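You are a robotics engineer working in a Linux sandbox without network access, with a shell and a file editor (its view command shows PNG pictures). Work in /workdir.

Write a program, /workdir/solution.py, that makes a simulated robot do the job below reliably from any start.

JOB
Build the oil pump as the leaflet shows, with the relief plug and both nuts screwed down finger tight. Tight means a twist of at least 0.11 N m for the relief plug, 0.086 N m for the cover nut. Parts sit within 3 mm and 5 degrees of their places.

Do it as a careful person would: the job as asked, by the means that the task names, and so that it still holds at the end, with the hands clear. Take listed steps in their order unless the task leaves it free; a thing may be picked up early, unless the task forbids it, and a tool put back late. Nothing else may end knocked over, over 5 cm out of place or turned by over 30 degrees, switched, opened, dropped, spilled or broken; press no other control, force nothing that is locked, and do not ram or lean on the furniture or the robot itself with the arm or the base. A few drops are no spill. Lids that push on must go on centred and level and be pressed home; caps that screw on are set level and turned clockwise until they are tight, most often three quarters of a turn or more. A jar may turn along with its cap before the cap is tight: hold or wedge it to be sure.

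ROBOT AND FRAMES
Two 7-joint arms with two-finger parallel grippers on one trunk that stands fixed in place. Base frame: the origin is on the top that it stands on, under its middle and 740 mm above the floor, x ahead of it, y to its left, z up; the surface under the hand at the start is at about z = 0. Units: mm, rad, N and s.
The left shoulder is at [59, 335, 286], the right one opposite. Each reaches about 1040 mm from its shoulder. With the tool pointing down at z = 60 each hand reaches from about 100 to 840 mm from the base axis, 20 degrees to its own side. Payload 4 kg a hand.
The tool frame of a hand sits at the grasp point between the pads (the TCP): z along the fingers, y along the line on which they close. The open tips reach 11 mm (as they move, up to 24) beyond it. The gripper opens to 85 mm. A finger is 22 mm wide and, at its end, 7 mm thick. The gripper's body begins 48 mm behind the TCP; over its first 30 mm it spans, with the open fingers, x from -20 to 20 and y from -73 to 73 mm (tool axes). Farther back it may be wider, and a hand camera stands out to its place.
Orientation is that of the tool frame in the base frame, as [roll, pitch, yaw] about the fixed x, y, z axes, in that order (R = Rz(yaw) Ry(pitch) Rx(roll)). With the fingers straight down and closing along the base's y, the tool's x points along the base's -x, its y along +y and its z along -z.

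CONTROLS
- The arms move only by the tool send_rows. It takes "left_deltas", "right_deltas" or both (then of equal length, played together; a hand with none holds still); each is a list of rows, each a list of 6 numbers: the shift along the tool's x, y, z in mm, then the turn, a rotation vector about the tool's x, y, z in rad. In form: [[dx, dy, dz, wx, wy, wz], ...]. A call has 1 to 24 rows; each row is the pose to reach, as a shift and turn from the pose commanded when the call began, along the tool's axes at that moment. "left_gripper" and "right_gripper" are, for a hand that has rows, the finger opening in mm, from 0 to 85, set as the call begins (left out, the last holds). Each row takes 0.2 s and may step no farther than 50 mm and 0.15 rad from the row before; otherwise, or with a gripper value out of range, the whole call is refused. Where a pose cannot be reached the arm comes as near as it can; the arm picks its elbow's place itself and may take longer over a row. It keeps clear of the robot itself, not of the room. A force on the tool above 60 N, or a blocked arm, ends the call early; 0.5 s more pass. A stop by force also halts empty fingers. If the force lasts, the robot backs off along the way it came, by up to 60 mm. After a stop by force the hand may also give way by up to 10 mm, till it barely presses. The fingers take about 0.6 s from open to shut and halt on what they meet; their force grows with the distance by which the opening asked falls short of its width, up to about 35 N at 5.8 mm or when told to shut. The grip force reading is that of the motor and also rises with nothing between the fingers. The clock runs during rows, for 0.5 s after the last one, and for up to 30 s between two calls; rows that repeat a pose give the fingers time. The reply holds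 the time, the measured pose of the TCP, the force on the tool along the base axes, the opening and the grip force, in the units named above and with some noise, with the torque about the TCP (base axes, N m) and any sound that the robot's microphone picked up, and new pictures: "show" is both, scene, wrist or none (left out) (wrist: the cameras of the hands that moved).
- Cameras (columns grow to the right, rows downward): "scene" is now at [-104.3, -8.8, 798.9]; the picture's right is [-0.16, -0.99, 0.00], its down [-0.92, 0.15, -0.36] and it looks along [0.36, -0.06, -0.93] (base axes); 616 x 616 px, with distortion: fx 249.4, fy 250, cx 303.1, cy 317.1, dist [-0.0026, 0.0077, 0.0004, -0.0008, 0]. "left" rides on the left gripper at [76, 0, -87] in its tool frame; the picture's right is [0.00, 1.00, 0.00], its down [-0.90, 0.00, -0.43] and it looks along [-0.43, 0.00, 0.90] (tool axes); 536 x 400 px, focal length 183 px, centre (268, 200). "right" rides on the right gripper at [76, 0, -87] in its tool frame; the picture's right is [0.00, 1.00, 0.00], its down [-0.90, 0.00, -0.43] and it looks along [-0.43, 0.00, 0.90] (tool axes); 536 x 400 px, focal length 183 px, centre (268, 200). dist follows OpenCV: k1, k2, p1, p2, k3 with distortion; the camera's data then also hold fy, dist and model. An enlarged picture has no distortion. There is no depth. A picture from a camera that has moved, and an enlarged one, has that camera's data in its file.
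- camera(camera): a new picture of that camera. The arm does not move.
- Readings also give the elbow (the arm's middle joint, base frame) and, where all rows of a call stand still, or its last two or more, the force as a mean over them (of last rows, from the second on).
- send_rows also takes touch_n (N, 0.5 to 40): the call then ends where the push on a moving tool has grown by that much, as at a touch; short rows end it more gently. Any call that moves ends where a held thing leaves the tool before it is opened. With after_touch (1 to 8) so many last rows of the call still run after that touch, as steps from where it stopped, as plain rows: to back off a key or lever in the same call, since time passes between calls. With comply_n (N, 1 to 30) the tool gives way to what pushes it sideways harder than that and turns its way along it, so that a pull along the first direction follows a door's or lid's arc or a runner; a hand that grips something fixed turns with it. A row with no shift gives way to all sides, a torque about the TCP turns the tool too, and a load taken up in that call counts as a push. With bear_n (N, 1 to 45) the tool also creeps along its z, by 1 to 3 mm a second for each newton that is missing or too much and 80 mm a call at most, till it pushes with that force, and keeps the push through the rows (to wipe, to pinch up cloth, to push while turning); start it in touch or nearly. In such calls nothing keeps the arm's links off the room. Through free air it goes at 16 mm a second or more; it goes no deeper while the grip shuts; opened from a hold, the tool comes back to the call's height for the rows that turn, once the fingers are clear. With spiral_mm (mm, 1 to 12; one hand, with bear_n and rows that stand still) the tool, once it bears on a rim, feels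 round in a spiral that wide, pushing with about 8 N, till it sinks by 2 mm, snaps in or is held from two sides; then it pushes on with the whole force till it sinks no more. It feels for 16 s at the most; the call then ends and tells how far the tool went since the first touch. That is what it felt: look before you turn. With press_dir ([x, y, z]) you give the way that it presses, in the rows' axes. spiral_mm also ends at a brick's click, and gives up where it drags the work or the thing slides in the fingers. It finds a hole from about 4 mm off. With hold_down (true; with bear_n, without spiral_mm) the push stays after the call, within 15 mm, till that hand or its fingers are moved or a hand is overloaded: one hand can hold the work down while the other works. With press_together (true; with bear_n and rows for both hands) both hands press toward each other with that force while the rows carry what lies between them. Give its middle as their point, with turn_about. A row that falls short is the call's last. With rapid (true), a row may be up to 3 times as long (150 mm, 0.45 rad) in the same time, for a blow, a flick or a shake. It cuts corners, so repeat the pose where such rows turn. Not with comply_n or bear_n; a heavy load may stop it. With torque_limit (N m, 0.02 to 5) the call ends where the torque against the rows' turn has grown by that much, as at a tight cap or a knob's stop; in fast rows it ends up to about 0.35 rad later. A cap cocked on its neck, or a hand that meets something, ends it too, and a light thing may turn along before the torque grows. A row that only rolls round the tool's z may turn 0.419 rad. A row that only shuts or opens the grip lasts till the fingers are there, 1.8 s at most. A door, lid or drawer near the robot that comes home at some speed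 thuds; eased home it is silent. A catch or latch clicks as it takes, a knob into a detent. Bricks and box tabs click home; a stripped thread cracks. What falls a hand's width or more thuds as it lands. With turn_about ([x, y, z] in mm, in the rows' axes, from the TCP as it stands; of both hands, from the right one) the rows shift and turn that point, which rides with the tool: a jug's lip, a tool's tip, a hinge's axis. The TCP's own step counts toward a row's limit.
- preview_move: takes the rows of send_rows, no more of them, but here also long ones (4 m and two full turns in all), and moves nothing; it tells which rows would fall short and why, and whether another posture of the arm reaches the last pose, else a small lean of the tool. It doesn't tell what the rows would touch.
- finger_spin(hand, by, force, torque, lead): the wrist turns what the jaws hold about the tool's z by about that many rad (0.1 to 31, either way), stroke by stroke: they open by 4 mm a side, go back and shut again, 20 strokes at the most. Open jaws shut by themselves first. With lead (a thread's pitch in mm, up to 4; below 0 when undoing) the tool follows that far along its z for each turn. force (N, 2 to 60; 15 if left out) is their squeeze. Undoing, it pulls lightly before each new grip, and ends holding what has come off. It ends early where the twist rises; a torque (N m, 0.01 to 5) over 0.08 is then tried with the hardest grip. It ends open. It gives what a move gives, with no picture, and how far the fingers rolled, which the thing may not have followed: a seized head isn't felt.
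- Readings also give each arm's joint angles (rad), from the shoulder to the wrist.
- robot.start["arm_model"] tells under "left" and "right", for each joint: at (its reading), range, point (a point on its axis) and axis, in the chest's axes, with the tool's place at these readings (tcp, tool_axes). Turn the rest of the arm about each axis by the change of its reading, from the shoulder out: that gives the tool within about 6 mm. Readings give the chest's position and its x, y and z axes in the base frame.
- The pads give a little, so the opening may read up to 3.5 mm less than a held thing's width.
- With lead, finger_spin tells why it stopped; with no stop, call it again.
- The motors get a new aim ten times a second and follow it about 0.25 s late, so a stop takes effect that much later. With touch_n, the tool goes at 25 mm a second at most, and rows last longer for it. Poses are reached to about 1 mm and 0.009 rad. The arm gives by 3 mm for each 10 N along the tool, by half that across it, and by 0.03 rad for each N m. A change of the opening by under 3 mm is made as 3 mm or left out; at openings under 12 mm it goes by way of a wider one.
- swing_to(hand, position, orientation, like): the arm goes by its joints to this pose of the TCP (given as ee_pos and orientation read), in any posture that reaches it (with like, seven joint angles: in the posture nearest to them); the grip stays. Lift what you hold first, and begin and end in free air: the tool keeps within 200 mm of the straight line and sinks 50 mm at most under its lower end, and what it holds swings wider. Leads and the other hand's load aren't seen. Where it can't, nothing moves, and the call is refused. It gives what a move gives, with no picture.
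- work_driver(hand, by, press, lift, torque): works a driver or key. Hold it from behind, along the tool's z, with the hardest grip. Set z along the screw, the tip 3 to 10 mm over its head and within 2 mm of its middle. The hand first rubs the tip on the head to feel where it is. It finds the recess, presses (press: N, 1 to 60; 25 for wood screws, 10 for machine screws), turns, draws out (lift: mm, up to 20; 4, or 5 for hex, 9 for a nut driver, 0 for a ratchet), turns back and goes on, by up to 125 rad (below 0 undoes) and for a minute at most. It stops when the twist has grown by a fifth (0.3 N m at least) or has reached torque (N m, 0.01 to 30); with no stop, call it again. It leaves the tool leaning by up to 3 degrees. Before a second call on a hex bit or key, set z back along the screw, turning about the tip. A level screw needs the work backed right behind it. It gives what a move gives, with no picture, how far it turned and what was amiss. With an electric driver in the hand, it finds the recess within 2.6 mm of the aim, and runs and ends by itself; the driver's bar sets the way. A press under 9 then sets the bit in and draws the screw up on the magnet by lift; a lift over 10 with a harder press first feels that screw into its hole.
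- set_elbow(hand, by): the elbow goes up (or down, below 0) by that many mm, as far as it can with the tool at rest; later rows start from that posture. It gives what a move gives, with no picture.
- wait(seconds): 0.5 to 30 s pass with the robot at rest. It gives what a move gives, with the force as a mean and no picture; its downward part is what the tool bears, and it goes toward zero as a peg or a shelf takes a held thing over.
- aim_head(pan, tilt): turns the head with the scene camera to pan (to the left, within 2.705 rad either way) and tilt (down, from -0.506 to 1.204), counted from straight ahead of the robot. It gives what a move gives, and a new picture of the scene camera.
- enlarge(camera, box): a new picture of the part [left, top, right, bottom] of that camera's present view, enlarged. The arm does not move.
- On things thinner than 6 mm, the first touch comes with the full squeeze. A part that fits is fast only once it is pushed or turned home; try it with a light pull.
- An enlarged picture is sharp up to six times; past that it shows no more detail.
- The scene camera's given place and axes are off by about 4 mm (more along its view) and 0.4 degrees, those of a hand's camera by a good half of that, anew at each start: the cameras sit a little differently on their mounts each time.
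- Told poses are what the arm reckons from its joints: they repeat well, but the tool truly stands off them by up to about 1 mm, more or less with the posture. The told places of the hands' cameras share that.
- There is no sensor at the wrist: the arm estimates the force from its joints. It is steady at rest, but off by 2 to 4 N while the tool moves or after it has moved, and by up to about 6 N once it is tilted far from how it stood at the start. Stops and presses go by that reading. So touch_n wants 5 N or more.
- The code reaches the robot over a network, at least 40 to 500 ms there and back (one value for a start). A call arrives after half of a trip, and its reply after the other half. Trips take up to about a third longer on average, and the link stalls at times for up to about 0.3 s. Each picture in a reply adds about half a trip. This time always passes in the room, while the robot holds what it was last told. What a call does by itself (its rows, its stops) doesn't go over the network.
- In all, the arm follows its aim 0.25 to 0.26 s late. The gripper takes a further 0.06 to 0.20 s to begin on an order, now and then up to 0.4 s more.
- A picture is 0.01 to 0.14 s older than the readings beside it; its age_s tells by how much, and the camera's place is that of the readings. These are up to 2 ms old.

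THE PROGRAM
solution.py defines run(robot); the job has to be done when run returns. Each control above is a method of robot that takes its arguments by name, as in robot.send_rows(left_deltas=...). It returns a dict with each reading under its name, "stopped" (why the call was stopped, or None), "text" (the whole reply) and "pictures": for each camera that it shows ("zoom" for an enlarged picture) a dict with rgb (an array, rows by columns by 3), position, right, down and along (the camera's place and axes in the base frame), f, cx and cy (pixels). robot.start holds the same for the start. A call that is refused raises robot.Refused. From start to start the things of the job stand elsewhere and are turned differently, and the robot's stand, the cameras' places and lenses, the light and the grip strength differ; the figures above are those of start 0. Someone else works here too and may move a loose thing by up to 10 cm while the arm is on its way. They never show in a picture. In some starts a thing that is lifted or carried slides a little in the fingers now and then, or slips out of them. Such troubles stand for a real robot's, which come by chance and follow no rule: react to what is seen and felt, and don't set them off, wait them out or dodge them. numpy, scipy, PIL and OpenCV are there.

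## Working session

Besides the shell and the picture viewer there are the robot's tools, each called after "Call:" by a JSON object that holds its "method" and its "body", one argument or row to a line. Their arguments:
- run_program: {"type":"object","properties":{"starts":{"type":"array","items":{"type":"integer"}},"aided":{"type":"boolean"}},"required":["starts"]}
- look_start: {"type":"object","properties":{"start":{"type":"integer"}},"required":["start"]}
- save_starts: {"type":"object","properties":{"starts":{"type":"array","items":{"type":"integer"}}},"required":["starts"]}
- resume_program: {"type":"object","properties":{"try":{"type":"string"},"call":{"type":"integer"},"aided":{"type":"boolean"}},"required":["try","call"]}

Start 0 reads:
clock: 0.0
left_ee_pos: [406.8, 215.1, 330.9]
left_orientation: [3.14, 0.002, 3.14]
left_ft_force: [0.0, 0.0, 0.0]
left_moment: [0.0, 0.0, 0.0]
left_width: 85.1
left_finger_force: 0.0
left_joint angles: [-0.099, 0.166, -0.494, 1.621, 0.082, 1.374, 2.737]
left_elbow: [126.1, 343.1, 701.0]
right_ee_pos: [487.9, -239.8, 291.0]
right_orientation: [-3.141, 0.002, 3.14]
right_ft_force: [0.0, 0.0, 0.0]
right_moment: [0.0, 0.0, 0.0]
right_width: 85.1
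right_finger_force: 0.1
right_joint angles: [-0.466, 0.538, -1.094, 1.492, 0.482, 1.401, 2.489]
right_elbow: [244.1, -433.0, 650.1]
chest position: [-0.1, -0.1, 285.7]
chest axes: [[1.0, -0.0004, 0.0], [0.0004, 1.0, 0.0], [0.0, 0.0, 1.0]]
head pan, tilt: [-0.157, 1.199]
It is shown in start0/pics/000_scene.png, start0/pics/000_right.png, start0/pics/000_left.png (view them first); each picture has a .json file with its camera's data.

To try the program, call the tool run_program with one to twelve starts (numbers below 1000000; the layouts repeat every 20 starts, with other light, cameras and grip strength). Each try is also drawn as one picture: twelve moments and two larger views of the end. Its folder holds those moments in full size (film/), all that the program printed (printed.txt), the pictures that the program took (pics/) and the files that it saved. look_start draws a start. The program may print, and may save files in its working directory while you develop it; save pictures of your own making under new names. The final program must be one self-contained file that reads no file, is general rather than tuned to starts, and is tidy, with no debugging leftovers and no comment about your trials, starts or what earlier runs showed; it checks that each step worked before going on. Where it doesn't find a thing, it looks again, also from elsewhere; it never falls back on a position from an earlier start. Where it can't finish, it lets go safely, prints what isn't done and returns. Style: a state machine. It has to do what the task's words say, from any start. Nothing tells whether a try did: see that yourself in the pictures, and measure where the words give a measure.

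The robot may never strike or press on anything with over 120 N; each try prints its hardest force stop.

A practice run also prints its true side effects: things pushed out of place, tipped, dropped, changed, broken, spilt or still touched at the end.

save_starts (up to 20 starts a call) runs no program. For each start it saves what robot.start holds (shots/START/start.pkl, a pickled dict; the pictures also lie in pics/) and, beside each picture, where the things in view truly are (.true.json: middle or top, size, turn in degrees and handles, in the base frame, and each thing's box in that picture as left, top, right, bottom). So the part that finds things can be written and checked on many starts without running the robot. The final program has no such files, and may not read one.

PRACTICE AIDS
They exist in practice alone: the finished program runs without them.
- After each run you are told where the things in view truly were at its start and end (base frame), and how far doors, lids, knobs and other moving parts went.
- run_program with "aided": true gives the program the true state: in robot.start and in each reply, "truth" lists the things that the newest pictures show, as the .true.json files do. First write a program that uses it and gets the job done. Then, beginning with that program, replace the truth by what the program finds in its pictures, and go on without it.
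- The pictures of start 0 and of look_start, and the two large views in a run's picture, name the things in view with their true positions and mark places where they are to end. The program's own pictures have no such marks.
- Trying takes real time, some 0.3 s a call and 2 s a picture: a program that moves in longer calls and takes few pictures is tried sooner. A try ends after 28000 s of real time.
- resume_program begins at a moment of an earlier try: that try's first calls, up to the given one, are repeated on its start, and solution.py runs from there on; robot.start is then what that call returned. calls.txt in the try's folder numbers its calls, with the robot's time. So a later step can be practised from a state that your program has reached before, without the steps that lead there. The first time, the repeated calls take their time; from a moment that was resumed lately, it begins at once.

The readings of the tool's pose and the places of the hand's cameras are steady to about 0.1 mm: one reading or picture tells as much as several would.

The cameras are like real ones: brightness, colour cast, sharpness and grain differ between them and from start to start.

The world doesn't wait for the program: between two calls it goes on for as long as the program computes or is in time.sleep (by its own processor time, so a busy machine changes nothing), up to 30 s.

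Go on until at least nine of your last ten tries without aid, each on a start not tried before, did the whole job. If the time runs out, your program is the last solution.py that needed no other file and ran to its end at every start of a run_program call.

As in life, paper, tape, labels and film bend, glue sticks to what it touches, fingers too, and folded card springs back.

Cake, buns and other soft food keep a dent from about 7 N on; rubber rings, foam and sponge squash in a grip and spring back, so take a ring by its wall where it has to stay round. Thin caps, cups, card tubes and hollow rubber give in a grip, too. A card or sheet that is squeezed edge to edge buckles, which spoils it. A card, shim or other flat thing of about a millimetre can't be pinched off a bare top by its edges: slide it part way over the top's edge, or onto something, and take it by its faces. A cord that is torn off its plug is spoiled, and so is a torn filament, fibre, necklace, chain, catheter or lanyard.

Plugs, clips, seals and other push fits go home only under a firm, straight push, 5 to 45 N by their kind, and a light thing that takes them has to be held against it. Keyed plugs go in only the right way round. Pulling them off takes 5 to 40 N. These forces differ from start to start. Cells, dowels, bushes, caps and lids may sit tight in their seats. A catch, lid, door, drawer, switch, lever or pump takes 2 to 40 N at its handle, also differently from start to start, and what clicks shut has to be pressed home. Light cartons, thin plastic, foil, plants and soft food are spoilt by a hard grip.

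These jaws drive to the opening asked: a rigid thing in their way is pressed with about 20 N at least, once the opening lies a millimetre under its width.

```bash
cd /workdir; ls -laR . | head -50; cat start0/pics/*.json; nproc; free -g; python3 -c "import cv2, scipy, numpy; print(cv2.__version__, scipy.__version__, numpy.__version__)"
```

```text
.:
total 16
drwxr-xr-x  4 agent agent 4096 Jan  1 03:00 .
drwxr-xr-x 22 root  root  4096 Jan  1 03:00 ..
drwxr-xr-x  2 agent agent 4096 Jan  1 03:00 pics
drwxr-xr-x  3 agent agent 4096 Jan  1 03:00 start0

./pics:
total 8
drwxr-xr-x 2 agent agent 4096 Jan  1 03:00 .
drwxr-xr-x 4 agent agent 4096 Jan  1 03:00 ..

./start0:
total 12
drwxr-xr-x 3 agent agent 4096 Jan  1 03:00 .
drwxr-xr-x 4 agent agent 4096 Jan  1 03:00 ..
drwxr-xr-x 2 agent agent 4096 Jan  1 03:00 pics

./start0/pics:
total 1188
drwxr-xr-x 2 agent agent   4096 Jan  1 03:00 .
drwxr-xr-x 3 agent agent   4096 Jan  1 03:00 ..
-rw-r--r-- 1 agent agent    192 Jan  1  1970 000_left.json
-rw-r--r-- 1 agent agent 294763 Jan  1  1970 000_left.png
-rw-r--r-- 1 agent agent    193 Jan  1  1970 000_right.json
-rw-r--r-- 1 agent agent 282207 Jan  1  1970 000_right.png
-rw-r--r-- 1 agent agent    274 Jan  1  1970 000_scene.json
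-rw-r--r-- 1 agent agent 614964 Jan  1  1970 000_scene.png
{"position": [331.3, 214.8, 418.0], "right": [0.0021, 1.0, 0.001], "down": [0.9021, -0.0023, 0.4314], "along": [0.4314, -0.0001, -0.9021], "f": 183.0, "cx": 268.0, "cy": 200.0, "age_s": 0.097}{"position": [412.6, -240.2, 377.2], "right": [0.0027, 1.0, 0.0001], "down": [0.9025, -0.0025, 0.4308], "along": [0.4308, -0.001, -0.9025], "f": 183.0, "cx": 268.0, "cy": 200.0, "age_s": 0.079}{"position": [-104.3, -8.8, 798.9], "right": [-0.1572, -0.9876, 0.0], "down": [-0.9204, 0.1465, -0.3626], "along": [0.3581, -0.057, -0.9319], "f": 249.4, "cx": 303.1, "cy": 317.1, "fy": 250.0, "dist": [-0.0026, 0.0077, 0.0004, -0.0008, 0], "model": "radial", "age_s": 0.084}2
               total        used        free      shared  buff/cache   available
Mem:               3           0           3           0           0           3
Swap:              0           0           0
4.12.0 1.16.1 2.3.5
```

View /workdir/start0/pics/000_scene.png

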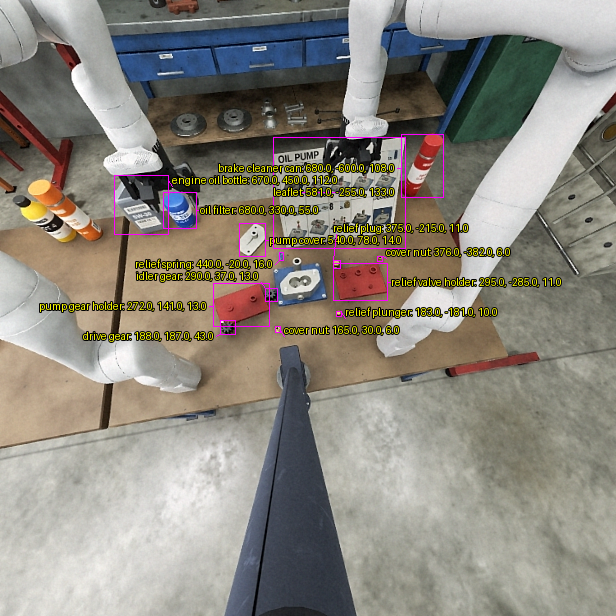

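View /workdir/start0/pics/000_right.png

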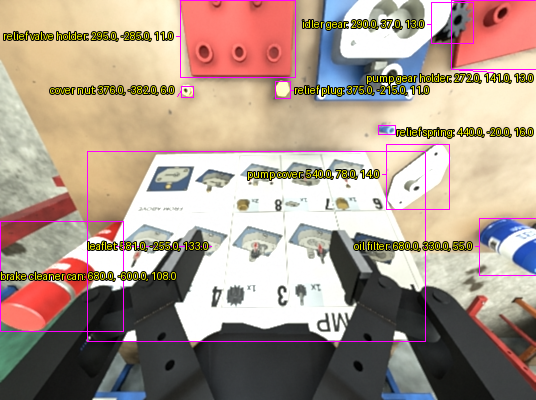

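View /workdir/start0/pics/000_left.png

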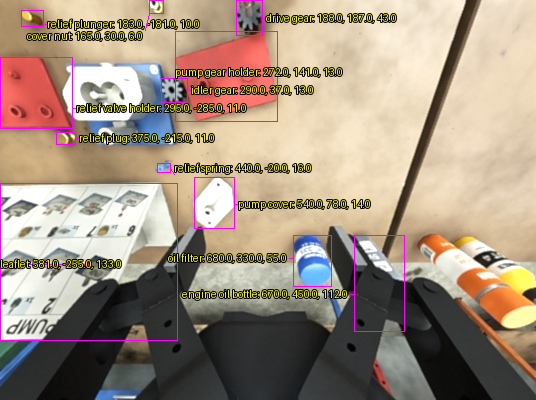

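Call:
{"method": "save_starts", "body": {
  "starts": [0,1,2,3,4,5,6,7,8,9,10,11,12,13,14,15,16,17,18,19]
}}

```text
shots/0: start.pkl, pics/000_scene.true.json, pics/000_right.true.json, pics/000_left.true.json
shots/1: start.pkl, pics/000_scene.true.json, pics/000_right.true.json, pics/000_left.true.json
shots/2: start.pkl, pics/000_scene.true.json, pics/000_right.true.json, pics/000_left.true.json
shots/3: start.pkl, pics/000_scene.true.json, pics/000_right.true.json, pics/000_left.true.json
shots/4: start.pkl, pics/000_scene.true.json, pics/000_right.true.json, pics/000_left.true.json
shots/5: start.pkl, pics/000_scene.true.json, pics/000_right.true.json, pics/000_left.true.json
shots/6: start.pkl, pics/000_scene.true.json, pics/000_right.true.json, pics/000_left.true.json
shots/7: start.pkl, pics/000_scene.true.json, pics/000_right.true.json, pics/000_left.true.json
shots/8: start.pkl, pics/000_scene.true.json, pics/000_right.true.json, pics/000_left.true.json
shots/9: start.pkl, pics/000_scene.true.json, pics/000_right.true.json, pics/000_left.true.json
shots/10: start.pkl, pics/000_scene.true.json, pics/000_right.true.json, pics/000_left.true.json
shots/11: start.pkl, pics/000_scene.true.json, pics/000_right.true.json, pics/000_left.true.json
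shots/12: start.pkl, pics/000_scene.true.json, pics/000_right.true.json, pics/000_left.true.json
shots/13: start.pkl, pics/000_scene.true.json, pics/000_right.true.json, pics/000_left.true.json
shots/14: start.pkl, pics/000_scene.true.json, pics/000_right.true.json, pics/000_left.true.json
shots/15: start.pkl, pics/000_scene.true.json, pics/000_right.true.json, pics/000_left.true.json
shots/16: start.pkl, pics/000_scene.true.json, pics/000_right.true.json, pics/000_left.true.json
shots/17: start.pkl, pics/000_scene.true.json, pics/000_right.true.json, pics/000_left.true.json
shots/18: start.pkl, pics/000_scene.true.json, pics/000_right.true.json, pics/000_left.true.json
shots/19: start.pkl, pics/000_scene.true.json, pics/000_right.true.json, pics/000_left.true.json
```

```bash
cd /workdir; ls shots/0 shots/0/pics; cat shots/0/pics/000_scene.true.json; echo; python3 -c "
import pickle
s=pickle.load(open('shots/0/start.pkl','rb'))
for k,v in s.items():
    if k=='pictures':
        for c,p in v.items(): print(c,{a:(b.shape if a=='rgb' else b) for a,b in p.items()})
    else: print(k,':',v)
"
```

```text
shots/0:
pics
start.pkl

shots/0/pics:
000_left.json
000_left.png
000_left.true.json
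000_right.json
000_right.png
000_right.true.json
000_scene.json
000_scene.png
000_scene.true.json
{"time_s": 0.0, "things": [{"name": "drive gear", "centre": [188.0, 187.0, 43.0], "size": [40.0, 38.0, 86.0], "yaw": -170.0, "tilt": 0, "foot_top_z": [0.0, 86.0], "box": [220, 320, 235, 334]}, {"name": "idler gear", "centre": [290.0, 37.0, 13.0], "size": [40.0, 38.0, 25.0], "yaw": 164.0, "tilt": 0, "foot_top_z": [0.0, 25.0], "box": [265, 288, 277, 301]}, {"name": "relief plunger", "centre": [183.0, -181.0, 10.0], "size": [14.0, 14.0, 20.0], "yaw": -166.0, "tilt": 0, "foot_top_z": [0.0, 20.0], "box": [336, 311, 341, 316]}, {"name": "relief spring", "centre": [440.0, -20.0, 16.0], "size": [13.0, 13.0, 32.0], "yaw": 156.0, "tilt": 0, "foot_top_z": [0.0, 32.0], "box": [279, 252, 283, 260]}, {"name": "pump cover", "centre": [540.0, 78.0, 14.0], "size": [136.0, 80.0, 28.0], "yaw": 136.0, "tilt": 0, "foot_top_z": [0.0, 28.0], "box": [239, 223, 265, 256]}, {"name": "relief plug", "centre": [375.0, -215.0, 11.0], "size": [25.0, 22.0, 21.0], "yaw": -99.0, "tilt": 0, "foot_top_z": [0.0, 21.0], "box": [333, 260, 340, 268]}, {"name": "cover nut", "centre": [165.0, 30.0, 6.0], "size": [17.0, 17.0, 12.0], "yaw": -73.0, "tilt": 0, "foot_top_z": [0.0, 12.0], "box": [275, 326, 280, 332]}, {"name": "cover nut", "centre": [376.0, -382.0, 6.0], "size": [17.0, 17.0, 12.0], "yaw": -76.0, "tilt": 0, "foot_top_z": [0.0, 12.0], "box": [377, 256, 382, 261]}, {"name": "leaflet", "centre": [581.0, -255.0, 133.0], "size": [420.0, 193.0, 265.0], "yaw": -89.0, "tilt": 0, "foot_top_z": [0.0, 265.0], "box": [273, 137, 405, 248]}, {"name": "relief valve holder", "centre": [295.0, -285.0, 11.0], "size": [170.0, 120.0, 22.0], "yaw": -90.0, "tilt": 0, "foot_top_z": [0.0, 22.0], "box": [333, 263, 387, 300]}, {"name":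 "pump gear holder", "centre": [272.0, 141.0, 13.0], "size": [170.0, 110.0, 26.0], "yaw": -77.0, "tilt": 0, "foot_top_z": [0.0, 26.0], "box": [213, 283, 269, 326]}, {"name": "oil filter", "centre": [680.0, 330.0, 55.0], "size": [82.0, 82.0, 109.0], "yaw": -90.0, "tilt": 0, "foot_top_z": [0.0, 109.0], "box": [163, 192, 196, 228]}, {"name": "engine oil bottle", "centre": [670.0, 450.0, 112.0], "size": [100.0, 60.0, 224.0], "yaw": -82.0, "tilt": 0, "foot_top_z": [0.0, 224.0], "box": [114, 175, 168, 234]}, {"name": "brake cleaner can", "centre": [680.0, -600.0, 108.0], "size": [65.0, 65.0, 215.0], "yaw": -70.0, "tilt": 0, "foot_top_z": [0.0, 215.0], "box": [401, 134, 443, 197]}]}
stopped : None
text : clock: 0.0
left_ee_pos: [406.8, 215.1, 330.9]
left_orientation: [3.14, 0.002, 3.14]
left_ft_force: [0.0, 0.0, 0.0]
left_moment: [0.0, 0.0, 0.0]
left_width: 85.1
left_finger_force: 0.0
left_joint angles: [-0.099, 0.166, -0.494, 1.621, 0.082, 1.374, 2.737]
left_elbow: [126.1, 343.1, 701.0]
right_ee_pos: [487.9, -239.8, 291.0]
right_orientation: [-3.141, 0.002, 3.14]
right_ft_force: [0.0, 0.0, 0.0]
right_moment: [0.0, 0.0, 0.0]
right_width: 85.1
right_finger_force: 0.1
right_joint angles: [-0.466, 0.538, -1.094, 1.492, 0.482, 1.401, 2.489]
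right_elbow: [244.1, -433.0, 650.1]
chest position: [-0.1, -0.1, 285.7]
chest axes: [[1.0, -0.0004, 0.0], [0.0004, 1.0, 0.0], [0.0, 0.0, 1.0]]
head pan, tilt: [-0.157, 1.199]
clock : 0.0
left_ee_pos : [406.8, 215.1, 330.9]
left_orientation : [3.14, 0.002, 3.14]
left_ft_force : [0.0, 0.0, 0.0]
left_moment : [0.0, 0.0, 0.0]
left_width : 85.1
left_finger_force : 0.0
left_joint angles : [-0.099, 0.166, -0.494, 1.621, 0.082, 1.374, 2.737]
left_elbow : [126.1, 343.1, 701.0]
right_ee_pos : [487.9, -239.8, 291.0]
right_orientation : [-3.141, 0.002, 3.14]
right_ft_force : [0.0, 0.0, 0.0]
right_moment : [0.0, 0.0, 0.0]
right_width : 85.1
right_finger_force : 0.1
right_joint angles : [-0.466, 0.538, -1.094, 1.492, 0.482, 1.401, 2.489]
right_elbow : [244.1, -433.0, 650.1]
chest position : [-0.1, -0.1, 285.7]
chest axes : [[1.0, -0.0004, 0.0], [0.0004, 1.0, 0.0], [0.0, 0.0, 1.0]]
head pan, tilt : [-0.157, 1.199]
scene {'position': array([-104.3,   -8.8,  798.9]), 'right': array([-0.1572, -0.9876,  0.    ]), 'down': array([-0.9204,  0.1465, -0.3626]), 'along': array([ 0.3581, -0.057 , -0.9319]), 'f': 249.4, 'cx': 303.1, 'cy': 317.1, 'fy': 250.0, 'dist': array([-0.0026,  0.0077,  0.0004, -0.0008,  0.    ]), 'model': 'radial', 'age_s': 0.084, 'rgb': (616, 616, 3)}
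right {'position': array([ 412.6, -240.2,  377.2]), 'right': array([2.7e-03, 1.0e+00, 1.0e-04]), 'down': array([ 0.9025, -0.0025,  0.4308]), 'along': array([ 0.4308, -0.001 , -0.9025]), 'f': 183.0, 'cx': 268.0, 'cy': 200.0, 'age_s': 0.079, 'rgb': (400, 536, 3)}
left {'position': array([331.3, 214.8, 418. ]), 'right': array([0.0021, 1.    , 0.001 ]), 'down': array([ 0.9021, -0.0023,  0.4314]), 'along': array([ 4.314e-01, -1.000e-04, -9.021e-01]), 'f': 183.0, 'cx': 268.0, 'cy': 200.0, 'age_s': 0.097, 'rgb': (400, 536, 3)}
arm_model : {'left': {'at': [-0.09896, 0.16581, -0.4941, 1.62176, 0.08151, 1.37288, 2.73755], 'range': [[-3.05433, 3.05433], [-2.19911, 2.19911], [-3.05433, 3.05433], [0.03491, 2.53073], [-3.05433, 3.05433], [-2.04204, 2.04204], [-3.05433, 3.05433]], 'point': [[60.0, 330.0, -128.3], [59.5, 335.3, 0.0], [93.4, 345.1, 207.5], [125.5, 342.7, 415.5], [311.0, 256.3, 375.3], [406.4, 215.2, 354.6], [406.7, 215.2, 187.2]], 'axis': [[0.0, 0.0, -1.0], [-0.0988, 0.9951, 0.0], [0.1642, 0.0163, 0.9863], [0.3784, 0.9223, -0.0783], [0.9014, -0.3864, -0.1954], [0.3943, 0.919, 0.0016], [0.0018, 0.001, -1.0]], 'slides': [False, False, False, False, False, False, False], 'tcp': [406.9, 215.3, 45.1], 'tool_axes': [[-1.0, 0.0012, -0.0018], [0.0012, 1.0, 0.001], [0.0018, 0.001, -1.0]]}, 'right': {'at': [-0.46583, 0.53826, -1.09502, 1.49261, 0.48101, 1.4022, 2.48866], 'range': [[-3.05433, 3.05433], [-2.19911, 2.19911], [-3.05433, 3.05433], [0.03491, 2.53073], [-3.05433, 3.05433], [-2.04204, 2.04204], [-3.05433, 3.05433]], 'point': [[60.0, -330.0, -128.3], [57.6, -334.8, 0.0], [151.1, -388.9, 180.7], [244.4, -432.6, 364.2], [404.8, -303.2, 332.3], [487.7, -239.7, 314.6], [487.8, -239.6, 147.2]], 'axis': [[0.0, 0.0, 1.0], [0.4492, 0.8934, 0.0], [-0.458, 0.2303, -0.8586], [-0.4763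, 0.752, 0.4557], [-0.7841, -0.5978, 0.167], [-0.6064, 0.7952, -0.0006], [-0.001, 0.0, 1.0]], 'slides': [False, False, False, False, False, False, False], 'tcp': [487.9, -239.6, 5.1], 'tool_axes': [[-1.0, 0.0015, -0.001], [0.0015, 1.0, 0.0], [0.001, 0.0, -1.0]]}}
```

```bash
cd /workdir; mkdir -p dev; cat > solution.py <<'E'
def run(robot):
    r = robot.swing_to(hand="right", position=[330,-480,330], orientation=[3.14,0,3.14])
    print(r["text"])
    r = robot.camera(camera="scene")
    r = robot.enlarge(camera="scene", box=[270,130,410,255])
    print({k:v for k,v in r["pictures"]["zoom"].items() if k!='rgb'}, r["pictures"]["zoom"]["rgb"].shape)
    for b in ([270,135,340,195],[335,135,405,195],[270,190,340,250],[335,190,405,250],[265,245,340,320],[200,210,400,340]):
        r = robot.enlarge(camera="scene", box=b)
        print({k:v for k,v in r["pictures"]["zoom"].items() if k!='rgb'}, r["pictures"]["zoom"]["rgb"].shape)
    print(r["text"])
E
python3 - <<'E'
import json
for s in range(20):
    t=json.load(open(f'shots/{s}/pics/000_scene.true.json'))
    print('---',s)
    for th in t['things']:
        print('  ',th['name'],th['centre'],th['size'],th['yaw'],th['tilt'],{k:v for k,v in th.items() if k not in('name','centre','size','yaw','tilt','box','foot_top_z')} or '')
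E
```

```text
--- 0
   drive gear [188.0, 187.0, 43.0] [40.0, 38.0, 86.0] -170.0 0 
   idler gear [290.0, 37.0, 13.0] [40.0, 38.0, 25.0] 164.0 0 
   relief plunger [183.0, -181.0, 10.0] [14.0, 14.0, 20.0] -166.0 0 
   relief spring [440.0, -20.0, 16.0] [13.0, 13.0, 32.0] 156.0 0 
   pump cover [540.0, 78.0, 14.0] [136.0, 80.0, 28.0] 136.0 0 
   relief plug [375.0, -215.0, 11.0] [25.0, 22.0, 21.0] -99.0 0 
   cover nut [165.0, 30.0, 6.0] [17.0, 17.0, 12.0] -73.0 0 
   cover nut [376.0, -382.0, 6.0] [17.0, 17.0, 12.0] -76.0 0 
   leaflet [581.0, -255.0, 133.0] [420.0, 193.0, 265.0] -89.0 0 
   relief valve holder [295.0, -285.0, 11.0] [170.0, 120.0, 22.0] -90.0 0 
   pump gear holder [272.0, 141.0, 13.0] [170.0, 110.0, 26.0] -77.0 0 
   oil filter [680.0, 330.0, 55.0] [82.0, 82.0, 109.0] -90.0 0 
   engine oil bottle [670.0, 450.0, 112.0] [100.0, 60.0, 224.0] -82.0 0 
   brake cleaner can [680.0, -600.0, 108.0] [65.0, 65.0, 215.0] -70.0 0 
--- 1
   drive gear [188.0, 139.0, 43.0] [40.0, 38.0, 86.0] -167.0 0 
   idler gear [257.0, 270.0, 13.0] [40.0, 38.0, 25.0] 82.0 0 
   relief plunger [193.0, -364.0, 10.0] [14.0, 14.0, 20.0] 67.0 0 
   relief spring [230.0, -210.0, 16.0] [13.0, 13.0, 32.0] 49.0 0 
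   pump cover [427.0, 234.0, 14.0] [136.0, 80.0, 28.0] -90.0 0 
   relief plug [413.0, -75.0, 11.0] [25.0, 22.0, 21.0] 134.0 0 
   cover nut [321.0, -270.0, 16.0] [17.0, 17.0, 12.0] -61.0 0 
   cover nut [389.0, -209.0, 6.0] [17.0, 17.0, 12.0] 160.0 0 
   leaflet [610.0, -227.0, 133.0] [420.0, 193.0, 265.0] -93.0 0 
   relief valve holder [326.0, -330.0, 11.0] [170.0, 120.0, 22.0] -95.0 0 
   oil filter [680.0, 330.0, 55.0] [82.0, 82.0, 109.0] -90.0 0 
   pump gear holder [295.0, 145.0, 13.0] [170.0, 110.0, 26.0] -90.0 0 
--- 2
   drive gear [266.0, -237.0, 55.0] [40.0, 38.0, 86.0] 78.0 0 
   idler gear [184.0, -84.0, 23.0] [40.0, 38.0, 25.0] 99.0 0 
   relief plunger [445.0, -118.0, 10.0] [14.0, 14.0, 20.0] 62.0 0 
   pump cover [393.0, 22.0, 14.0] [136.0, 80.0, 28.0] -136.0 0 
   relief plug [312.0, -374.0, 21.0] [25.0, 22.0, 21.0] 102.0 0 
   cover nut [397.0, -286.0, 6.0] [17.0, 17.0, 12.0] 116.0 0 
   cover nut [432.0, -384.0, 6.0] [17.0, 17.0, 12.0] 102.0 0 
   leaflet [613.0, -266.0, 133.0] [420.0, 193.0, 265.0] -87.0 0 
   relief valve holder [246.0, -416.0, 11.0] [170.0, 120.0, 22.0] -107.0 0 
   oil filter [680.0, 230.0, 55.0] [82.0, 82.0, 109.0] -90.0 0 
   engine oil bottle [670.0, 350.0, 112.0] [100.0, 60.0, 224.0] -82.0 0 
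   pump gear holder [203.0, 1.0, 13.0] [170.0, 110.0, 26.0] -118.0 0 
--- 3
   drive gear [221.0, -193.0, 43.0] [40.0, 38.0, 86.0] 60.0 0 
   idler gear [147.0, -58.0, 13.0] [40.0, 38.0, 25.0] -161.0 0 
   relief plunger [426.0, -181.0, 10.0] [14.0, 14.0, 20.0] 152.0 0 
   relief spring [353.0, -147.0, 28.0] [13.0, 13.0, 32.0] -82.0 0 
   pump cover [422.0, 90.0, 14.0] [136.0, 80.0, 28.0] 39.0 0 
   relief plug [375.0, -204.0, 23.0] [25.0, 22.0, 21.0] -40.0 0 
   cover nut [361.0, -68.0, 6.0] [17.0, 17.0, 12.0] -52.0 0 
   cover nut [196.0, -443.0, 6.0] [17.0, 17.0, 12.0] -34.0 0 
   leaflet [594.0, -357.0, 133.0] [420.0, 193.0, 265.0] -82.0 0 
   oil filter [680.0, 230.0, 55.0] [82.0, 82.0, 109.0] -90.0 0 
   relief valve holder [295.0, -385.0, 11.0] [170.0, 120.0, 22.0] -90.0 0 
   engine oil bottle [670.0, 350.0, 112.0] [100.0, 60.0, 224.0] -82.0 0 
   brake cleaner can [680.0, -700.0, 108.0] [65.0, 65.0, 215.0] -70.0 0 
--- 4
   drive gear [448.0, -99.0, 43.0] [40.0, 38.0, 86.0] 0.0 0 
   idler gear [275.0, 331.0, 19.0] [40.0, 38.0, 25.0] 156.0 23 
   relief plunger [184.0, 101.0, 10.0] [14.0, 14.0, 20.0] 138.0 0 
   relief spring [345.0, -283.0, 16.0] [13.0, 13.0, 32.0] -109.0 0 
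   pump cover [523.0, 270.0, 14.0] [136.0, 80.0, 28.0] -96.0 0 
   relief plug [396.0, -89.0, 11.0] [25.0, 22.0, 21.0] -35.0 0 
   cover nut [288.0, -216.0, 16.0] [17.0, 17.0, 12.0] -145.0 0 
   cover nut [321.0, 100.0, 18.0] [17.0, 17.0, 12.0] -167.0 0 
   pump gear holder [304.0, 252.0, 13.0] [170.0, 110.0, 26.0] -120.0 0 
   leaflet [599.0, -117.0, 133.0] [420.0, 193.0, 265.0] -90.0 0 
   relief valve holder [241.0, -192.0, 11.0] [170.0, 120.0, 22.0] -90.0 0 
   oil filter [680.0, 430.0, 55.0] [82.0, 82.0, 109.0] -90.0 0 
--- 5
   drive gear [194.0, 212.0, 43.0] [40.0, 38.0, 86.0] 122.0 0 
   idler gear [449.0, 31.0, 13.0] [40.0, 38.0, 25.0] -117.0 0 
   relief plunger [175.0, -175.0, 10.0] [14.0, 14.0, 20.0] -55.0 0 
   relief spring [228.0, 107.0, 6.0] [13.0, 13.0, 32.0] 89.0 90 
   pump cover [570.0, 285.0, 14.0] [136.0, 80.0, 28.0] 57.0 0 
   relief plug [218.0, 5.0, 11.0] [25.0, 22.0, 21.0] -88.0 90 
   cover nut [295.0, -52.0, 18.0] [17.0, 17.0, 12.0] 135.0 0 
   cover nut [361.0, -70.0, 8.0] [17.0, 17.0, 12.0] -8.0 101 
   leaflet [610.0, -98.0, 133.0] [420.0, 193.0, 265.0] -92.0 0 
   relief valve holder [295.0, -185.0, 11.0] [170.0, 120.0, 22.0] -90.0 0 
   oil filter [680.0, 430.0, 55.0] [82.0, 82.0, 109.0] -90.0 0 
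   engine oil bottle [670.0, 550.0, 112.0] [100.0, 60.0, 224.0] -82.0 0 
   pump gear holder [295.0, 245.0, 13.0] [170.0, 110.0, 26.0] -90.0 0 
--- 6
   drive gear [330.0, 391.0, 43.0] [40.0, 38.0, 86.0] -72.0 0 
   idler gear [395.0, 358.0, 13.0] [40.0, 38.0, 25.0] 90.0 0 
   relief plunger [124.0, 72.0, 10.0] [14.0, 14.0, 20.0] -37.0 0 
   relief spring [107.0, 186.0, 16.0] [13.0, 13.0, 32.0] -52.0 0 
   pump cover [387.0, 231.0, 14.0] [136.0, 80.0, 28.0] -61.0 0 
   relief plug [273.0, -147.0, 11.0] [25.0, 22.0, 21.0] 70.0 0 
   cover nut [157.0, -210.0, 6.0] [17.0, 17.0, 12.0] -74.0 0 
   leaflet [430.0, -88.0, 133.0] [420.0, 193.0, 265.0] -83.0 0 
   oil filter [580.0, 530.0, 55.0] [82.0, 82.0, 109.0] -90.0 0 
   engine oil bottle [570.0, 650.0, 112.0] [100.0, 60.0, 224.0] -82.0 0 
   pump gear holder [195.0, 345.0, 13.0] [170.0, 110.0, 26.0] -90.0 0 
   relief valve holder [167.0, -68.0, 11.0] [170.0, 120.0, 22.0] -83.0 0 
--- 7
   drive gear [217.0, 110.0, 43.0] [40.0, 38.0, 86.0] 6.0 0 
   idler gear [362.0, 189.0, 25.0] [40.0, 38.0, 25.0] -113.0 0 
   relief plunger [449.0, 216.0, 10.0] [14.0, 14.0, 20.0] -114.0 0 
   relief spring [150.0, 231.0, 16.0] [13.0, 13.0, 32.0] 38.0 0 
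   pump cover [541.0, 350.0, 14.0] [136.0, 80.0, 28.0] -178.0 0 
   relief plug [217.0, 46.0, 11.0] [25.0, 22.0, 21.0] 149.0 0 
   cover nut [232.0, -195.0, 6.0] [17.0, 17.0, 12.0] 147.0 0 
   cover nut [398.0, -4.0, 6.0] [17.0, 17.0, 12.0] -141.0 0 
   leaflet [587.0, -80.0, 133.0] [420.0, 193.0, 265.0] -82.0 0 
   relief valve holder [295.0, -85.0, 11.0] [170.0, 120.0, 22.0] -90.0 0 
   pump gear holder [295.0, 345.0, 13.0] [170.0, 110.0, 26.0] -90.0 0 
   oil filter [680.0, 530.0, 55.0] [82.0, 82.0, 109.0] -90.0 0 
--- 8
   drive gear [172.0, 167.0, 43.0] [40.0, 38.0, 86.0] 22.0 0 
   idler gear [241.0, 344.0, 23.0] [40.0, 38.0, 25.0] 3.0 0 
   relief plunger [431.0, 46.0, 10.0] [14.0, 14.0, 20.0] -13.0 0 
   relief spring [247.0, 145.0, 16.0] [13.0, 13.0, 32.0] 69.0 0 
   pump cover [558.0, 194.0, 14.0] [136.0, 80.0, 28.0] -154.0 0 
   relief plug [297.0, -290.0, 11.0] [25.0, 22.0, 21.0] 95.0 0 
   cover nut [402.0, -276.0, 6.0] [17.0, 17.0, 12.0] -126.0 0 
   cover nut [385.0, -225.0, 6.0] [17.0, 17.0, 12.0] -75.0 0 
   leaflet [605.0, -199.0, 133.0] [420.0, 193.0, 265.0] -95.0 0 
   pump gear holder [213.0, 270.0, 13.0] [170.0, 110.0, 26.0] -69.0 0 
   relief valve holder [295.0, -185.0, 11.0] [170.0, 120.0, 22.0] -90.0 0 
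   oil filter [680.0, 430.0, 55.0] [82.0, 82.0, 109.0] -90.0 0 
--- 9
   drive gear [334.0, 230.0, 43.0] [40.0, 38.0, 86.0] 134.0 0 
   idler gear [380.0, 400.0, 13.0] [40.0, 38.0, 25.0] -82.0 0 
   relief spring [315.0, 120.0, 16.0] [13.0, 13.0, 32.0] 11.0 0 
   pump cover [351.0, 531.0, 14.0] [136.0, 80.0, 28.0] 111.0 0 
   relief plug [266.0, 176.0, 23.0] [25.0, 22.0, 21.0] 68.0 0 
   cover nut [100.0, 199.0, 8.0] [17.0, 17.0, 12.0] 114.0 101 
   cover nut [284.0, -79.0, 6.0] [17.0, 17.0, 12.0] -172.0 0 
   leaflet [496.0, 120.0, 133.0] [420.0, 193.0, 265.0] -93.0 0 
   relief valve holder [195.0, 15.0, 11.0] [170.0, 120.0, 22.0] -90.0 0 
   oil filter [580.0, 630.0, 55.0] [82.0, 82.0, 109.0] -90.0 0 
   brake cleaner can [580.0, -300.0, 108.0] [65.0, 65.0, 215.0] -70.0 0 
   engine oil bottle [570.0, 750.0, 112.0] [100.0, 60.0, 224.0] -82.0 0 
   pump gear holder [195.0, 445.0, 13.0] [170.0, 110.0, 26.0] -90.0 0 
--- 10
   drive gear [322.0, 161.0, 53.0] [40.0, 38.0, 86.0] -27.0 0 
   idler gear [194.0, 133.0, 13.0] [40.0, 38.0, 25.0] -117.0 0 
   relief plunger [457.0, -179.0, 10.0] [14.0, 14.0, 20.0] -162.0 0 
   relief spring [199.0, -150.0, 16.0] [13.0, 13.0, 32.0] 178.0 0 
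   pump cover [601.0, 189.0, 14.0] [136.0, 80.0, 28.0] 25.0 0 
   relief plug [307.0, -181.0, 11.0] [25.0, 22.0, 21.0] -104.0 0 
   cover nut [458.0, -122.0, 6.0] [17.0, 17.0, 12.0] -113.0 0 
   cover nut [361.0, -130.0, 18.0] [17.0, 17.0, 12.0] -144.0 0 
   pump gear holder [297.0, 151.0, 13.0] [170.0, 110.0, 26.0] -85.0 0 
   leaflet [624.0, -165.0, 133.0] [420.0, 193.0, 265.0] -87.0 0 
   relief valve holder [295.0, -285.0, 11.0] [170.0, 120.0, 22.0] -90.0 0 
   oil filter [680.0, 330.0, 55.0] [82.0, 82.0, 109.0] -90.0 0 
   engine oil bottle [670.0, 450.0, 112.0] [100.0, 60.0, 224.0] -82.0 0 
--- 11
   drive gear [508.0, 480.0, 43.0] [40.0, 38.0, 86.0] -105.0 0 
   idler gear [392.0, 167.0, 19.0] [40.0, 38.0, 25.0] 72.0 22 
   relief plunger [252.0, 348.0, 10.0] [14.0, 14.0, 20.0] -73.0 0 
   relief spring [199.0, 60.0, 16.0] [13.0, 13.0, 32.0] 90.0 0 
   pump cover [662.0, 195.0, 14.0] [136.0, 80.0, 28.0] 63.0 0 
   relief plug [152.0, 191.0, 21.0] [25.0, 22.0, 21.0] 45.0 0 
   cover nut [438.0, 245.0, 8.0] [17.0, 17.0, 12.0] 131.0 101 
   cover nut [188.0, 1.0, 6.0] [17.0, 17.0, 12.0] -162.0 0 
   leaflet [426.0, -66.0, 133.0] [420.0, 193.0, 265.0] -142.0 0 
   pump gear holder [411.0, 452.0, 13.0] [170.0, 110.0, 26.0] -150.0 0 
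--- 12
   drive gear [184.0, 423.0, 43.0] [40.0, 38.0, 86.0] 47.0 0 
   idler gear [474.0, 201.0, 13.0] [40.0, 38.0, 25.0] 158.0 0 
   relief plunger [391.0, -201.0, 10.0] [14.0, 14.0, 20.0] -116.0 0 
   relief spring [428.0, 30.0, 16.0] [13.0, 13.0, 32.0] 164.0 0 
   pump cover [486.0, 366.0, 14.0] [136.0, 80.0, 28.0] 158.0 0 
   relief plug [318.0, -188.0, 11.0] [25.0, 22.0, 21.0] -68.0 0 
   cover nut [203.0, -149.0, 6.0] [17.0, 17.0, 12.0] 102.0 0 
   cover nut [182.0, -45.0, 6.0] [17.0, 17.0, 12.0] -123.0 0 
   leaflet [561.0, -88.0, 133.0] [420.0, 193.0, 265.0] -88.0 0 
   relief valve holder [298.0, -87.0, 11.0] [170.0, 120.0, 22.0] -93.0 0 
   pump gear holder [297.0, 370.0, 13.0] [170.0, 110.0, 26.0] -57.0 0 
   oil filter [680.0, 530.0, 55.0] [82.0, 82.0, 109.0] -90.0 0 
   engine oil bottle [670.0, 650.0, 112.0] [100.0, 60.0, 224.0] -82.0 0 
--- 13
   drive gear [152.0, -219.0, 43.0] [40.0, 38.0, 86.0] -173.0 0 
   idler gear [194.0, -56.0, 13.0] [40.0, 38.0, 25.0] 77.0 0 
   relief plunger [226.0, -254.0, 10.0] [14.0, 14.0, 20.0] -6.0 0 
   relief spring [446.0, -417.0, 26.0] [13.0, 13.0, 32.0] 129.0 0 
   pump cover [180.0, 133.0, 14.0] [136.0, 80.0, 28.0] -163.0 0 
   relief plug [614.0, -417.0, 11.0] [25.0, 22.0, 21.0] -71.0 0 
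   cover nut [336.0, -260.0, 18.0] [17.0, 17.0, 12.0] -147.0 0 
   cover nut [582.0, -391.0, 6.0] [17.0, 17.0, 12.0] 34.0 0 
   relief valve holder [416.0, -413.0, 11.0] [170.0, 120.0, 22.0] -11.0 0 
   leaflet [653.0, -117.0, 133.0] [420.0, 193.0, 265.0] -37.0 0 
--- 14
   drive gear [349.0, 157.0, 43.0] [40.0, 38.0, 86.0] -169.0 0 
   idler gear [313.0, 421.0, 23.0] [40.0, 38.0, 25.0] -153.0 0 
   relief plunger [80.0, 101.0, 10.0] [14.0, 14.0, 20.0] 99.0 0 
   relief spring [188.0, -32.0, 16.0] [13.0, 13.0, 32.0] 103.0 0 
   pump cover [438.0, 399.0, 14.0] [136.0, 80.0, 28.0] -7.0 0 
   relief plug [145.0, 35.0, 11.0] [25.0, 22.0, 21.0] 19.0 0 
   cover nut [190.0, 229.0, 6.0] [17.0, 17.0, 12.0] 91.0 0 
   cover nut [340.0, -30.0, 16.0] [17.0, 17.0, 12.0] -64.0 0 
   engine oil bottle [620.0, 650.0, 112.0] [100.0, 60.0, 224.0] -82.0 0 
   leaflet [556.0, -102.0, 133.0] [420.0, 193.0, 265.0] -93.0 0 
   oil filter [630.0, 530.0, 55.0] [82.0, 82.0, 109.0] -90.0 0 
   relief valve holder [316.0, -97.0, 11.0] [170.0, 120.0, 22.0] -110.0 0 
   pump gear holder [282.0, 346.0, 13.0] [170.0, 110.0, 26.0] -95.0 0 
   copper grease can [620.0, 880.0, 108.0] [65.0, 65.0, 215.0] -105.0 0 
--- 15
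   drive gear [348.0, 113.0, 55.0] [40.0, 38.0, 86.0] 140.0 0 
   idler gear [193.0, 271.0, 13.0] [40.0, 38.0, 25.0] -149.0 0 
   relief plunger [214.0, 15.0, 10.0] [14.0, 14.0, 20.0] -145.0 0 
   relief spring [273.0, -27.0, 28.0] [13.0, 13.0, 32.0] -60.0 0 
   pump cover [544.0, 296.0, 14.0] [136.0, 80.0, 28.0] 162.0 0 
   relief plug [508.0, -169.0, 11.0] [25.0, 22.0, 21.0] -99.0 180 
   cover nut [437.0, -227.0, 18.0] [17.0, 17.0, 12.0] 86.0 101 
   cover nut [360.0, 5.0, 18.0] [17.0, 17.0, 12.0] 161.0 0 
   leaflet [627.0, -119.0, 133.0] [420.0, 193.0, 265.0] -90.0 0 
   relief valve holder [408.0, -216.0, 11.0] [170.0, 120.0, 22.0] -70.0 0 
   pump gear holder [295.0, 245.0, 13.0] [170.0, 110.0, 26.0] -90.0 0 
   oil filter [680.0, 430.0, 55.0] [82.0, 82.0, 109.0] -90.0 0 
   engine oil bottle [670.0, 550.0, 112.0] [100.0, 60.0, 224.0] -82.0 0 
--- 16
   drive gear [227.0, 210.0, 43.0] [40.0, 38.0, 86.0] -17.0 0 
   idler gear [447.0, 163.0, 13.0] [40.0, 38.0, 25.0] 107.0 0 
   relief plunger [351.0, -4.0, 10.0] [14.0, 14.0, 20.0] 133.0 0 
   relief spring [382.0, -228.0, 16.0] [13.0, 13.0, 32.0] -163.0 0 
   pump cover [517.0, 304.0, 14.0] [136.0, 80.0, 28.0] -153.0 0 
   relief plug [226.0, -160.0, 11.0] [25.0, 22.0, 21.0] -77.0 0 
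   cover nut [140.0, -93.0, 16.0] [17.0, 17.0, 12.0] -94.0 0 
   cover nut [222.0, 156.0, 6.0] [17.0, 17.0, 12.0] 8.0 0 
   leaflet [595.0, -70.0, 133.0] [420.0, 193.0, 265.0] -92.0 0 
   pump gear holder [295.0, 345.0, 13.0] [170.0, 110.0, 26.0] -90.0 0 
   relief valve holder [184.0, -67.0, 11.0] [170.0, 120.0, 22.0] -67.0 0 
   oil filter [680.0, 530.0, 55.0] [82.0, 82.0, 109.0] -90.0 0 
   engine oil bottle [670.0, 650.0, 112.0] [100.0, 60.0, 224.0] -82.0 0 
--- 17
   drive gear [169.0, 140.0, 43.0] [40.0, 38.0, 86.0] -28.0 0 
   idler gear [288.0, 480.0, 13.0] [40.0, 38.0, 25.0] 42.0 0 
   relief plunger [448.0, 70.0, 10.0] [14.0, 14.0, 20.0] 119.0 0 
   relief spring [439.0, -94.0, 16.0] [13.0, 13.0, 32.0] -53.0 0 
   pump cover [489.0, 374.0, 14.0] [136.0, 80.0, 28.0] 42.0 0 
   relief plug [460.0, 147.0, 11.0] [25.0, 22.0, 21.0] 45.0 0 
   cover nut [226.0, -199.0, 6.0] [17.0, 17.0, 12.0] 54.0 0 
   cover nut [359.0, 199.0, 18.0] [17.0, 17.0, 12.0] 157.0 0 
   leaflet [604.0, -14.0, 133.0] [420.0, 193.0, 265.0] -92.0 0 
   relief valve holder [295.0, -85.0, 11.0] [170.0, 120.0, 22.0] -90.0 0 
   oil filter [680.0, 530.0, 55.0] [82.0, 82.0, 109.0] -90.0 0 
   pump gear holder [295.0, 345.0, 13.0] [170.0, 110.0, 26.0] -90.0 0 
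   engine oil bottle [670.0, 650.0, 112.0] [100.0, 60.0, 224.0] -82.0 0 
--- 18
   drive gear [348.0, 402.0, 19.0] [40.0, 38.0, 86.0] -92.0 90 
   idler gear [253.0, 477.0, 23.0] [40.0, 38.0, 25.0] -123.0 0 
   relief plunger [355.0, 305.0, 10.0] [14.0, 14.0, 20.0] 72.0 0 
   relief spring [199.0, -113.0, 6.0] [13.0, 13.0, 32.0] -10.0 90 
   pump cover [421.0, 462.0, 14.0] [136.0, 80.0, 28.0] -102.0 0 
   relief plug [327.0, 237.0, 23.0] [25.0, 22.0, 21.0] -1.0 0 
   cover nut [378.0, 206.0, 6.0] [17.0, 17.0, 12.0] 29.0 0 
   cover nut [253.0, -156.0, 6.0] [17.0, 17.0, 12.0] -34.0 0 
   leaflet [552.0, 143.0, 133.0] [420.0, 193.0, 265.0] -84.0 0 
   oil filter [630.0, 580.0, 55.0] [82.0, 82.0, 109.0] -90.0 0 
   engine oil bottle [620.0, 700.0, 112.0] [100.0, 60.0, 224.0] -82.0 0 
   relief valve holder [164.0, -3.0, 11.0] [170.0, 120.0, 22.0] -100.0 0 
   pump gear holder [217.0, 423.0, 13.0] [170.0, 110.0, 26.0] -83.0 0 
--- 19
   drive gear [299.0, 281.0, 43.0] [40.0, 38.0, 86.0] -134.0 0 
   idler gear [115.0, 188.0, 23.0] [40.0, 38.0, 25.0] -39.0 0 
   relief plunger [403.0, -323.0, 10.0] [14.0, 14.0, 20.0] -171.0 0 
   relief spring [463.0, 9.0, 16.0] [13.0, 13.0, 32.0] -10.0 0 
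   pump cover [460.0, 183.0, 14.0] [136.0, 80.0, 28.0] 103.0 0 
   relief plug [342.0, -20.0, 23.0] [25.0, 22.0, 21.0] -177.0 0 
   cover nut [426.0, -209.0, 6.0] [17.0, 17.0, 12.0] 23.0 0 
   cover nut [191.0, -98.0, 6.0] [17.0, 17.0, 12.0] 25.0 0 
   leaflet [609.0, -224.0, 133.0] [420.0, 193.0, 265.0] -93.0 0 
   relief valve holder [295.0, -285.0, 11.0] [170.0, 120.0, 22.0] -90.0 0 
   pump gear holder [159.0, 132.0, 13.0] [170.0, 110.0, 26.0] -78.0 0 
```

Call:
{"method": "run_program", "body": {
  "starts": [0]
}}

```text
start 0: the program ran to its end; ended at 9 s after 9 calls; force stops 0; side effects: none; picture: runs/002_start0/film.png
truly, at the start (base frame, mm): drive gear middle [188.0, 187.0, 43.0], turned -170.0 degrees; idler gear middle [290.0, 37.0, 13.0], turned 164.0 degrees; relief plunger middle [183.0, -181.0, 10.0], turned -166.0 degrees; relief spring middle [440.0, -20.0, 16.0], turned 156.0 degrees; pump cover middle [540.0, 78.0, 14.0], turned 136.0 degrees; relief plug middle [375.0, -215.0, 11.0], turned -99.0 degrees; cover nut middle [165.0, 30.0, 6.0], turned -73.0 degrees; cover nut middle [376.0, -382.0, 6.0], turned -76.0 degrees; leaflet middle [581.0, -255.0, 133.0], turned -89.0 degrees; relief valve holder middle [295.0, -285.0, 11.0], turned -90.0 degrees; pump gear holder middle [272.0, 141.0, 13.0], turned -77.0 degrees; oil filter middle [680.0, 330.0, 55.0], turned -90.0 degrees; engine oil bottle middle [670.0, 450.0, 112.0], turned -82.0 degrees; brake cleaner can middle [680.0, -600.0, 108.0], turned -70.0 degrees
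truly, at the end (base frame, mm): drive gear middle [188.0, 187.0, 43.0], turned -170.0 degrees; idler gear middle [290.0, 37.0, 13.0], turned 164.0 degrees; relief plunger middle [183.0, -181.0, 10.0], turned -166.0 degrees; relief spring middle [440.0, -20.0, 16.0], turned 156.0 degrees; pump cover middle [540.0, 78.0, 14.0], turned 136.0 degrees; relief plug middle [375.0, -215.0, 11.0], turned -99.0 degrees; cover nut middle [165.0, 30.0, 6.0], turned -73.0 degrees; cover nut middle [376.0, -382.0, 6.0], turned -76.0 degrees; pump gear holder middle [272.0, 141.0, 13.0], turned -77.0 degrees; relief valve holder middle [295.0, -285.0, 11.0], turned -90.0 degrees; oil filter middle [680.0, 330.0, 55.0], turned -90.0 degrees; leaflet middle [581.0, -255.0, 133.0], turned -89.0 degrees; engine oil bottle middle [670.0, 450.0, 112.0], turned -82.0 degrees; brake cleaner can middle [680.0, -600.0, 108.0], turned -70.0 degrees
e_pos: [406.8, 215.1, 330.8]
left_orientation: [3.14, 0.002, 3.14]
left_ft_force: [0.0, 0.2, -0.1]
left_moment: [-0.04, 0.02, 0.02]
left_width: 85.1
left_finger_force: 0.1
left_joint angles: [-0.098, 0.166, -0.494, 1.621, 0.082, 1.374, 2.737]
left_elbow: [126.1, 343.1, 701.0]
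right_ee_pos: [330.2, -479.9, 330.3]
right_orientation: [3.135, -0.005, -3.14]
right_ft_force: [1.8, 2.1, 0.6]
right_moment: [-0.2, 0.3, 0.08]
right_width: 85.1
right_finger_force: 0.2
right_joint angles: [-1.574, 0.731, -1.939, 1.751, 0.668, 1.676, 2.751]
right_elbow: [45.1, -606.9, 603.1]
chest position: [-0.1, -0.1, 285.7]
chest axes: [[1.0, -0.0001, 0.0], [0.0001, 1.0, 0.0], [0.0, 0.0, 1.0]]
head pan, tilt: [-0.157, 1.199]
{'position': array([-104.3,   -8.8,  798.9]), 'right': array([-0.1568, -0.9876,  0.    ]), 'down': array([-0.9204,  0.1461, -0.3626]), 'along': array([ 0.3581, -0.0569, -0.9319]), 'f': 1096.3, 'cx': 145.4, 'cy': 854.2, 'age_s': 0.104} (616, 616, 3)
{'position': array([-104.3,   -8.8,  798.9]), 'right': array([-0.1568, -0.9876,  0.    ]), 'down': array([-0.9204,  0.1461, -0.3626]), 'along': array([ 0.3581, -0.0568, -0.9319]), 'f': 2192.6, 'cx': 290.3, 'cy': 1642.2, 'age_s': 0.09} (616, 616, 3)
{'position': array([-104.3,   -8.8,  798.9]), 'right': array([-0.1568, -0.9876,  0.    ]), 'down': array([-0.9204,  0.1461, -0.3626]), 'along': array([ 0.3581, -0.0569, -0.9319]), 'f': 2192.6, 'cx': -281.1, 'cy': 1642.6, 'age_s': 0.09} (616, 616, 3)
{'position': array([-104.3,   -8.8,  798.9]), 'right': array([-0.1568, -0.9876,  0.    ]), 'down': array([-0.9204,  0.1461, -0.3626]), 'along': array([ 0.3581, -0.0569, -0.9319]), 'f': 2192.6, 'cx': 291.0, 'cy': 1160.2, 'age_s': 0.109} (616, 616, 3)
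{'position': array([-104.3,   -8.8,  798.9]), 'right': array([-0.1568, -0.9876,  0.    ]), 'down': array([-0.9204,  0.1461, -0.3626]), 'along': array([ 0.3581, -0.0569, -0.9319]), 'f': 2192.6, 'cx': -281.1, 'cy': 1160.2, 'age_s': 0.095} (616, 616, 3)
{'position': array([-104.3,   -8.8,  798.9]), 'right': array([-0.1568, -0.9876,  0.    ]), 'down': array([-0.9204,  0.1461, -0.3626]), 'along': array([ 0.3581, -0.0568, -0.9319]), 'f': 2046.6, 'cx': 312.6, 'cy': 591.4, 'age_s': 0.095} (616, 616, 3)
{'position': array([-104.3,   -8.8,  798.9]), 'right': array([-0.1568, -0.9876,  0.    ]), 'down': array([-0.9204,  0.1461, -0.3626]), 'along': array([ 0.3581, -0.0569, -0.9319]), 'f': 768.0, 'cx': 317.1, 'cy': 437.4, 'age_s': 0.104} (616, 616, 3)
3.08 times; it has an f, cx and cy of its own
```

```bash
cd /workdir; ls -R runs | head -50; cat runs/002_start0/calls.txt
```

```text
runs:
002_start0

runs/002_start0:
calls.txt
film
film.png
pics
printed.txt
solution.py

runs/002_start0/film:
00_0s.png
01_0s.png
02_0s.png
03_4s.png
04_4s.png
05_4s.png
06_4s.png
07_4s.png
08_4s.png
09_9s.png
10_9s.png
11_9s.png

runs/002_start0/pics:
000_left.json
000_left.png
000_right.json
000_right.png
000_scene.json
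000_scene.png
002_scene.json
002_scene.png
003_zoom.json
003_zoom.png
004_zoom.json
004_zoom.png
005_zoom.json
005_zoom.png
006_zoom.json
006_zoom.png
007_zoom.json
007_zoom.png
008_zoom.json
008_zoom.png
009_zoom.json
009_zoom.png
1 3.8 s swing_to
2 4.2 s camera
3 4.8 s enlarge
4 5.5 s enlarge
5 6.1 s enlarge
6 6.7 s enlarge
7 7.4 s enlarge
8 8.0 s enlarge
9 8.7 s enlarge
```

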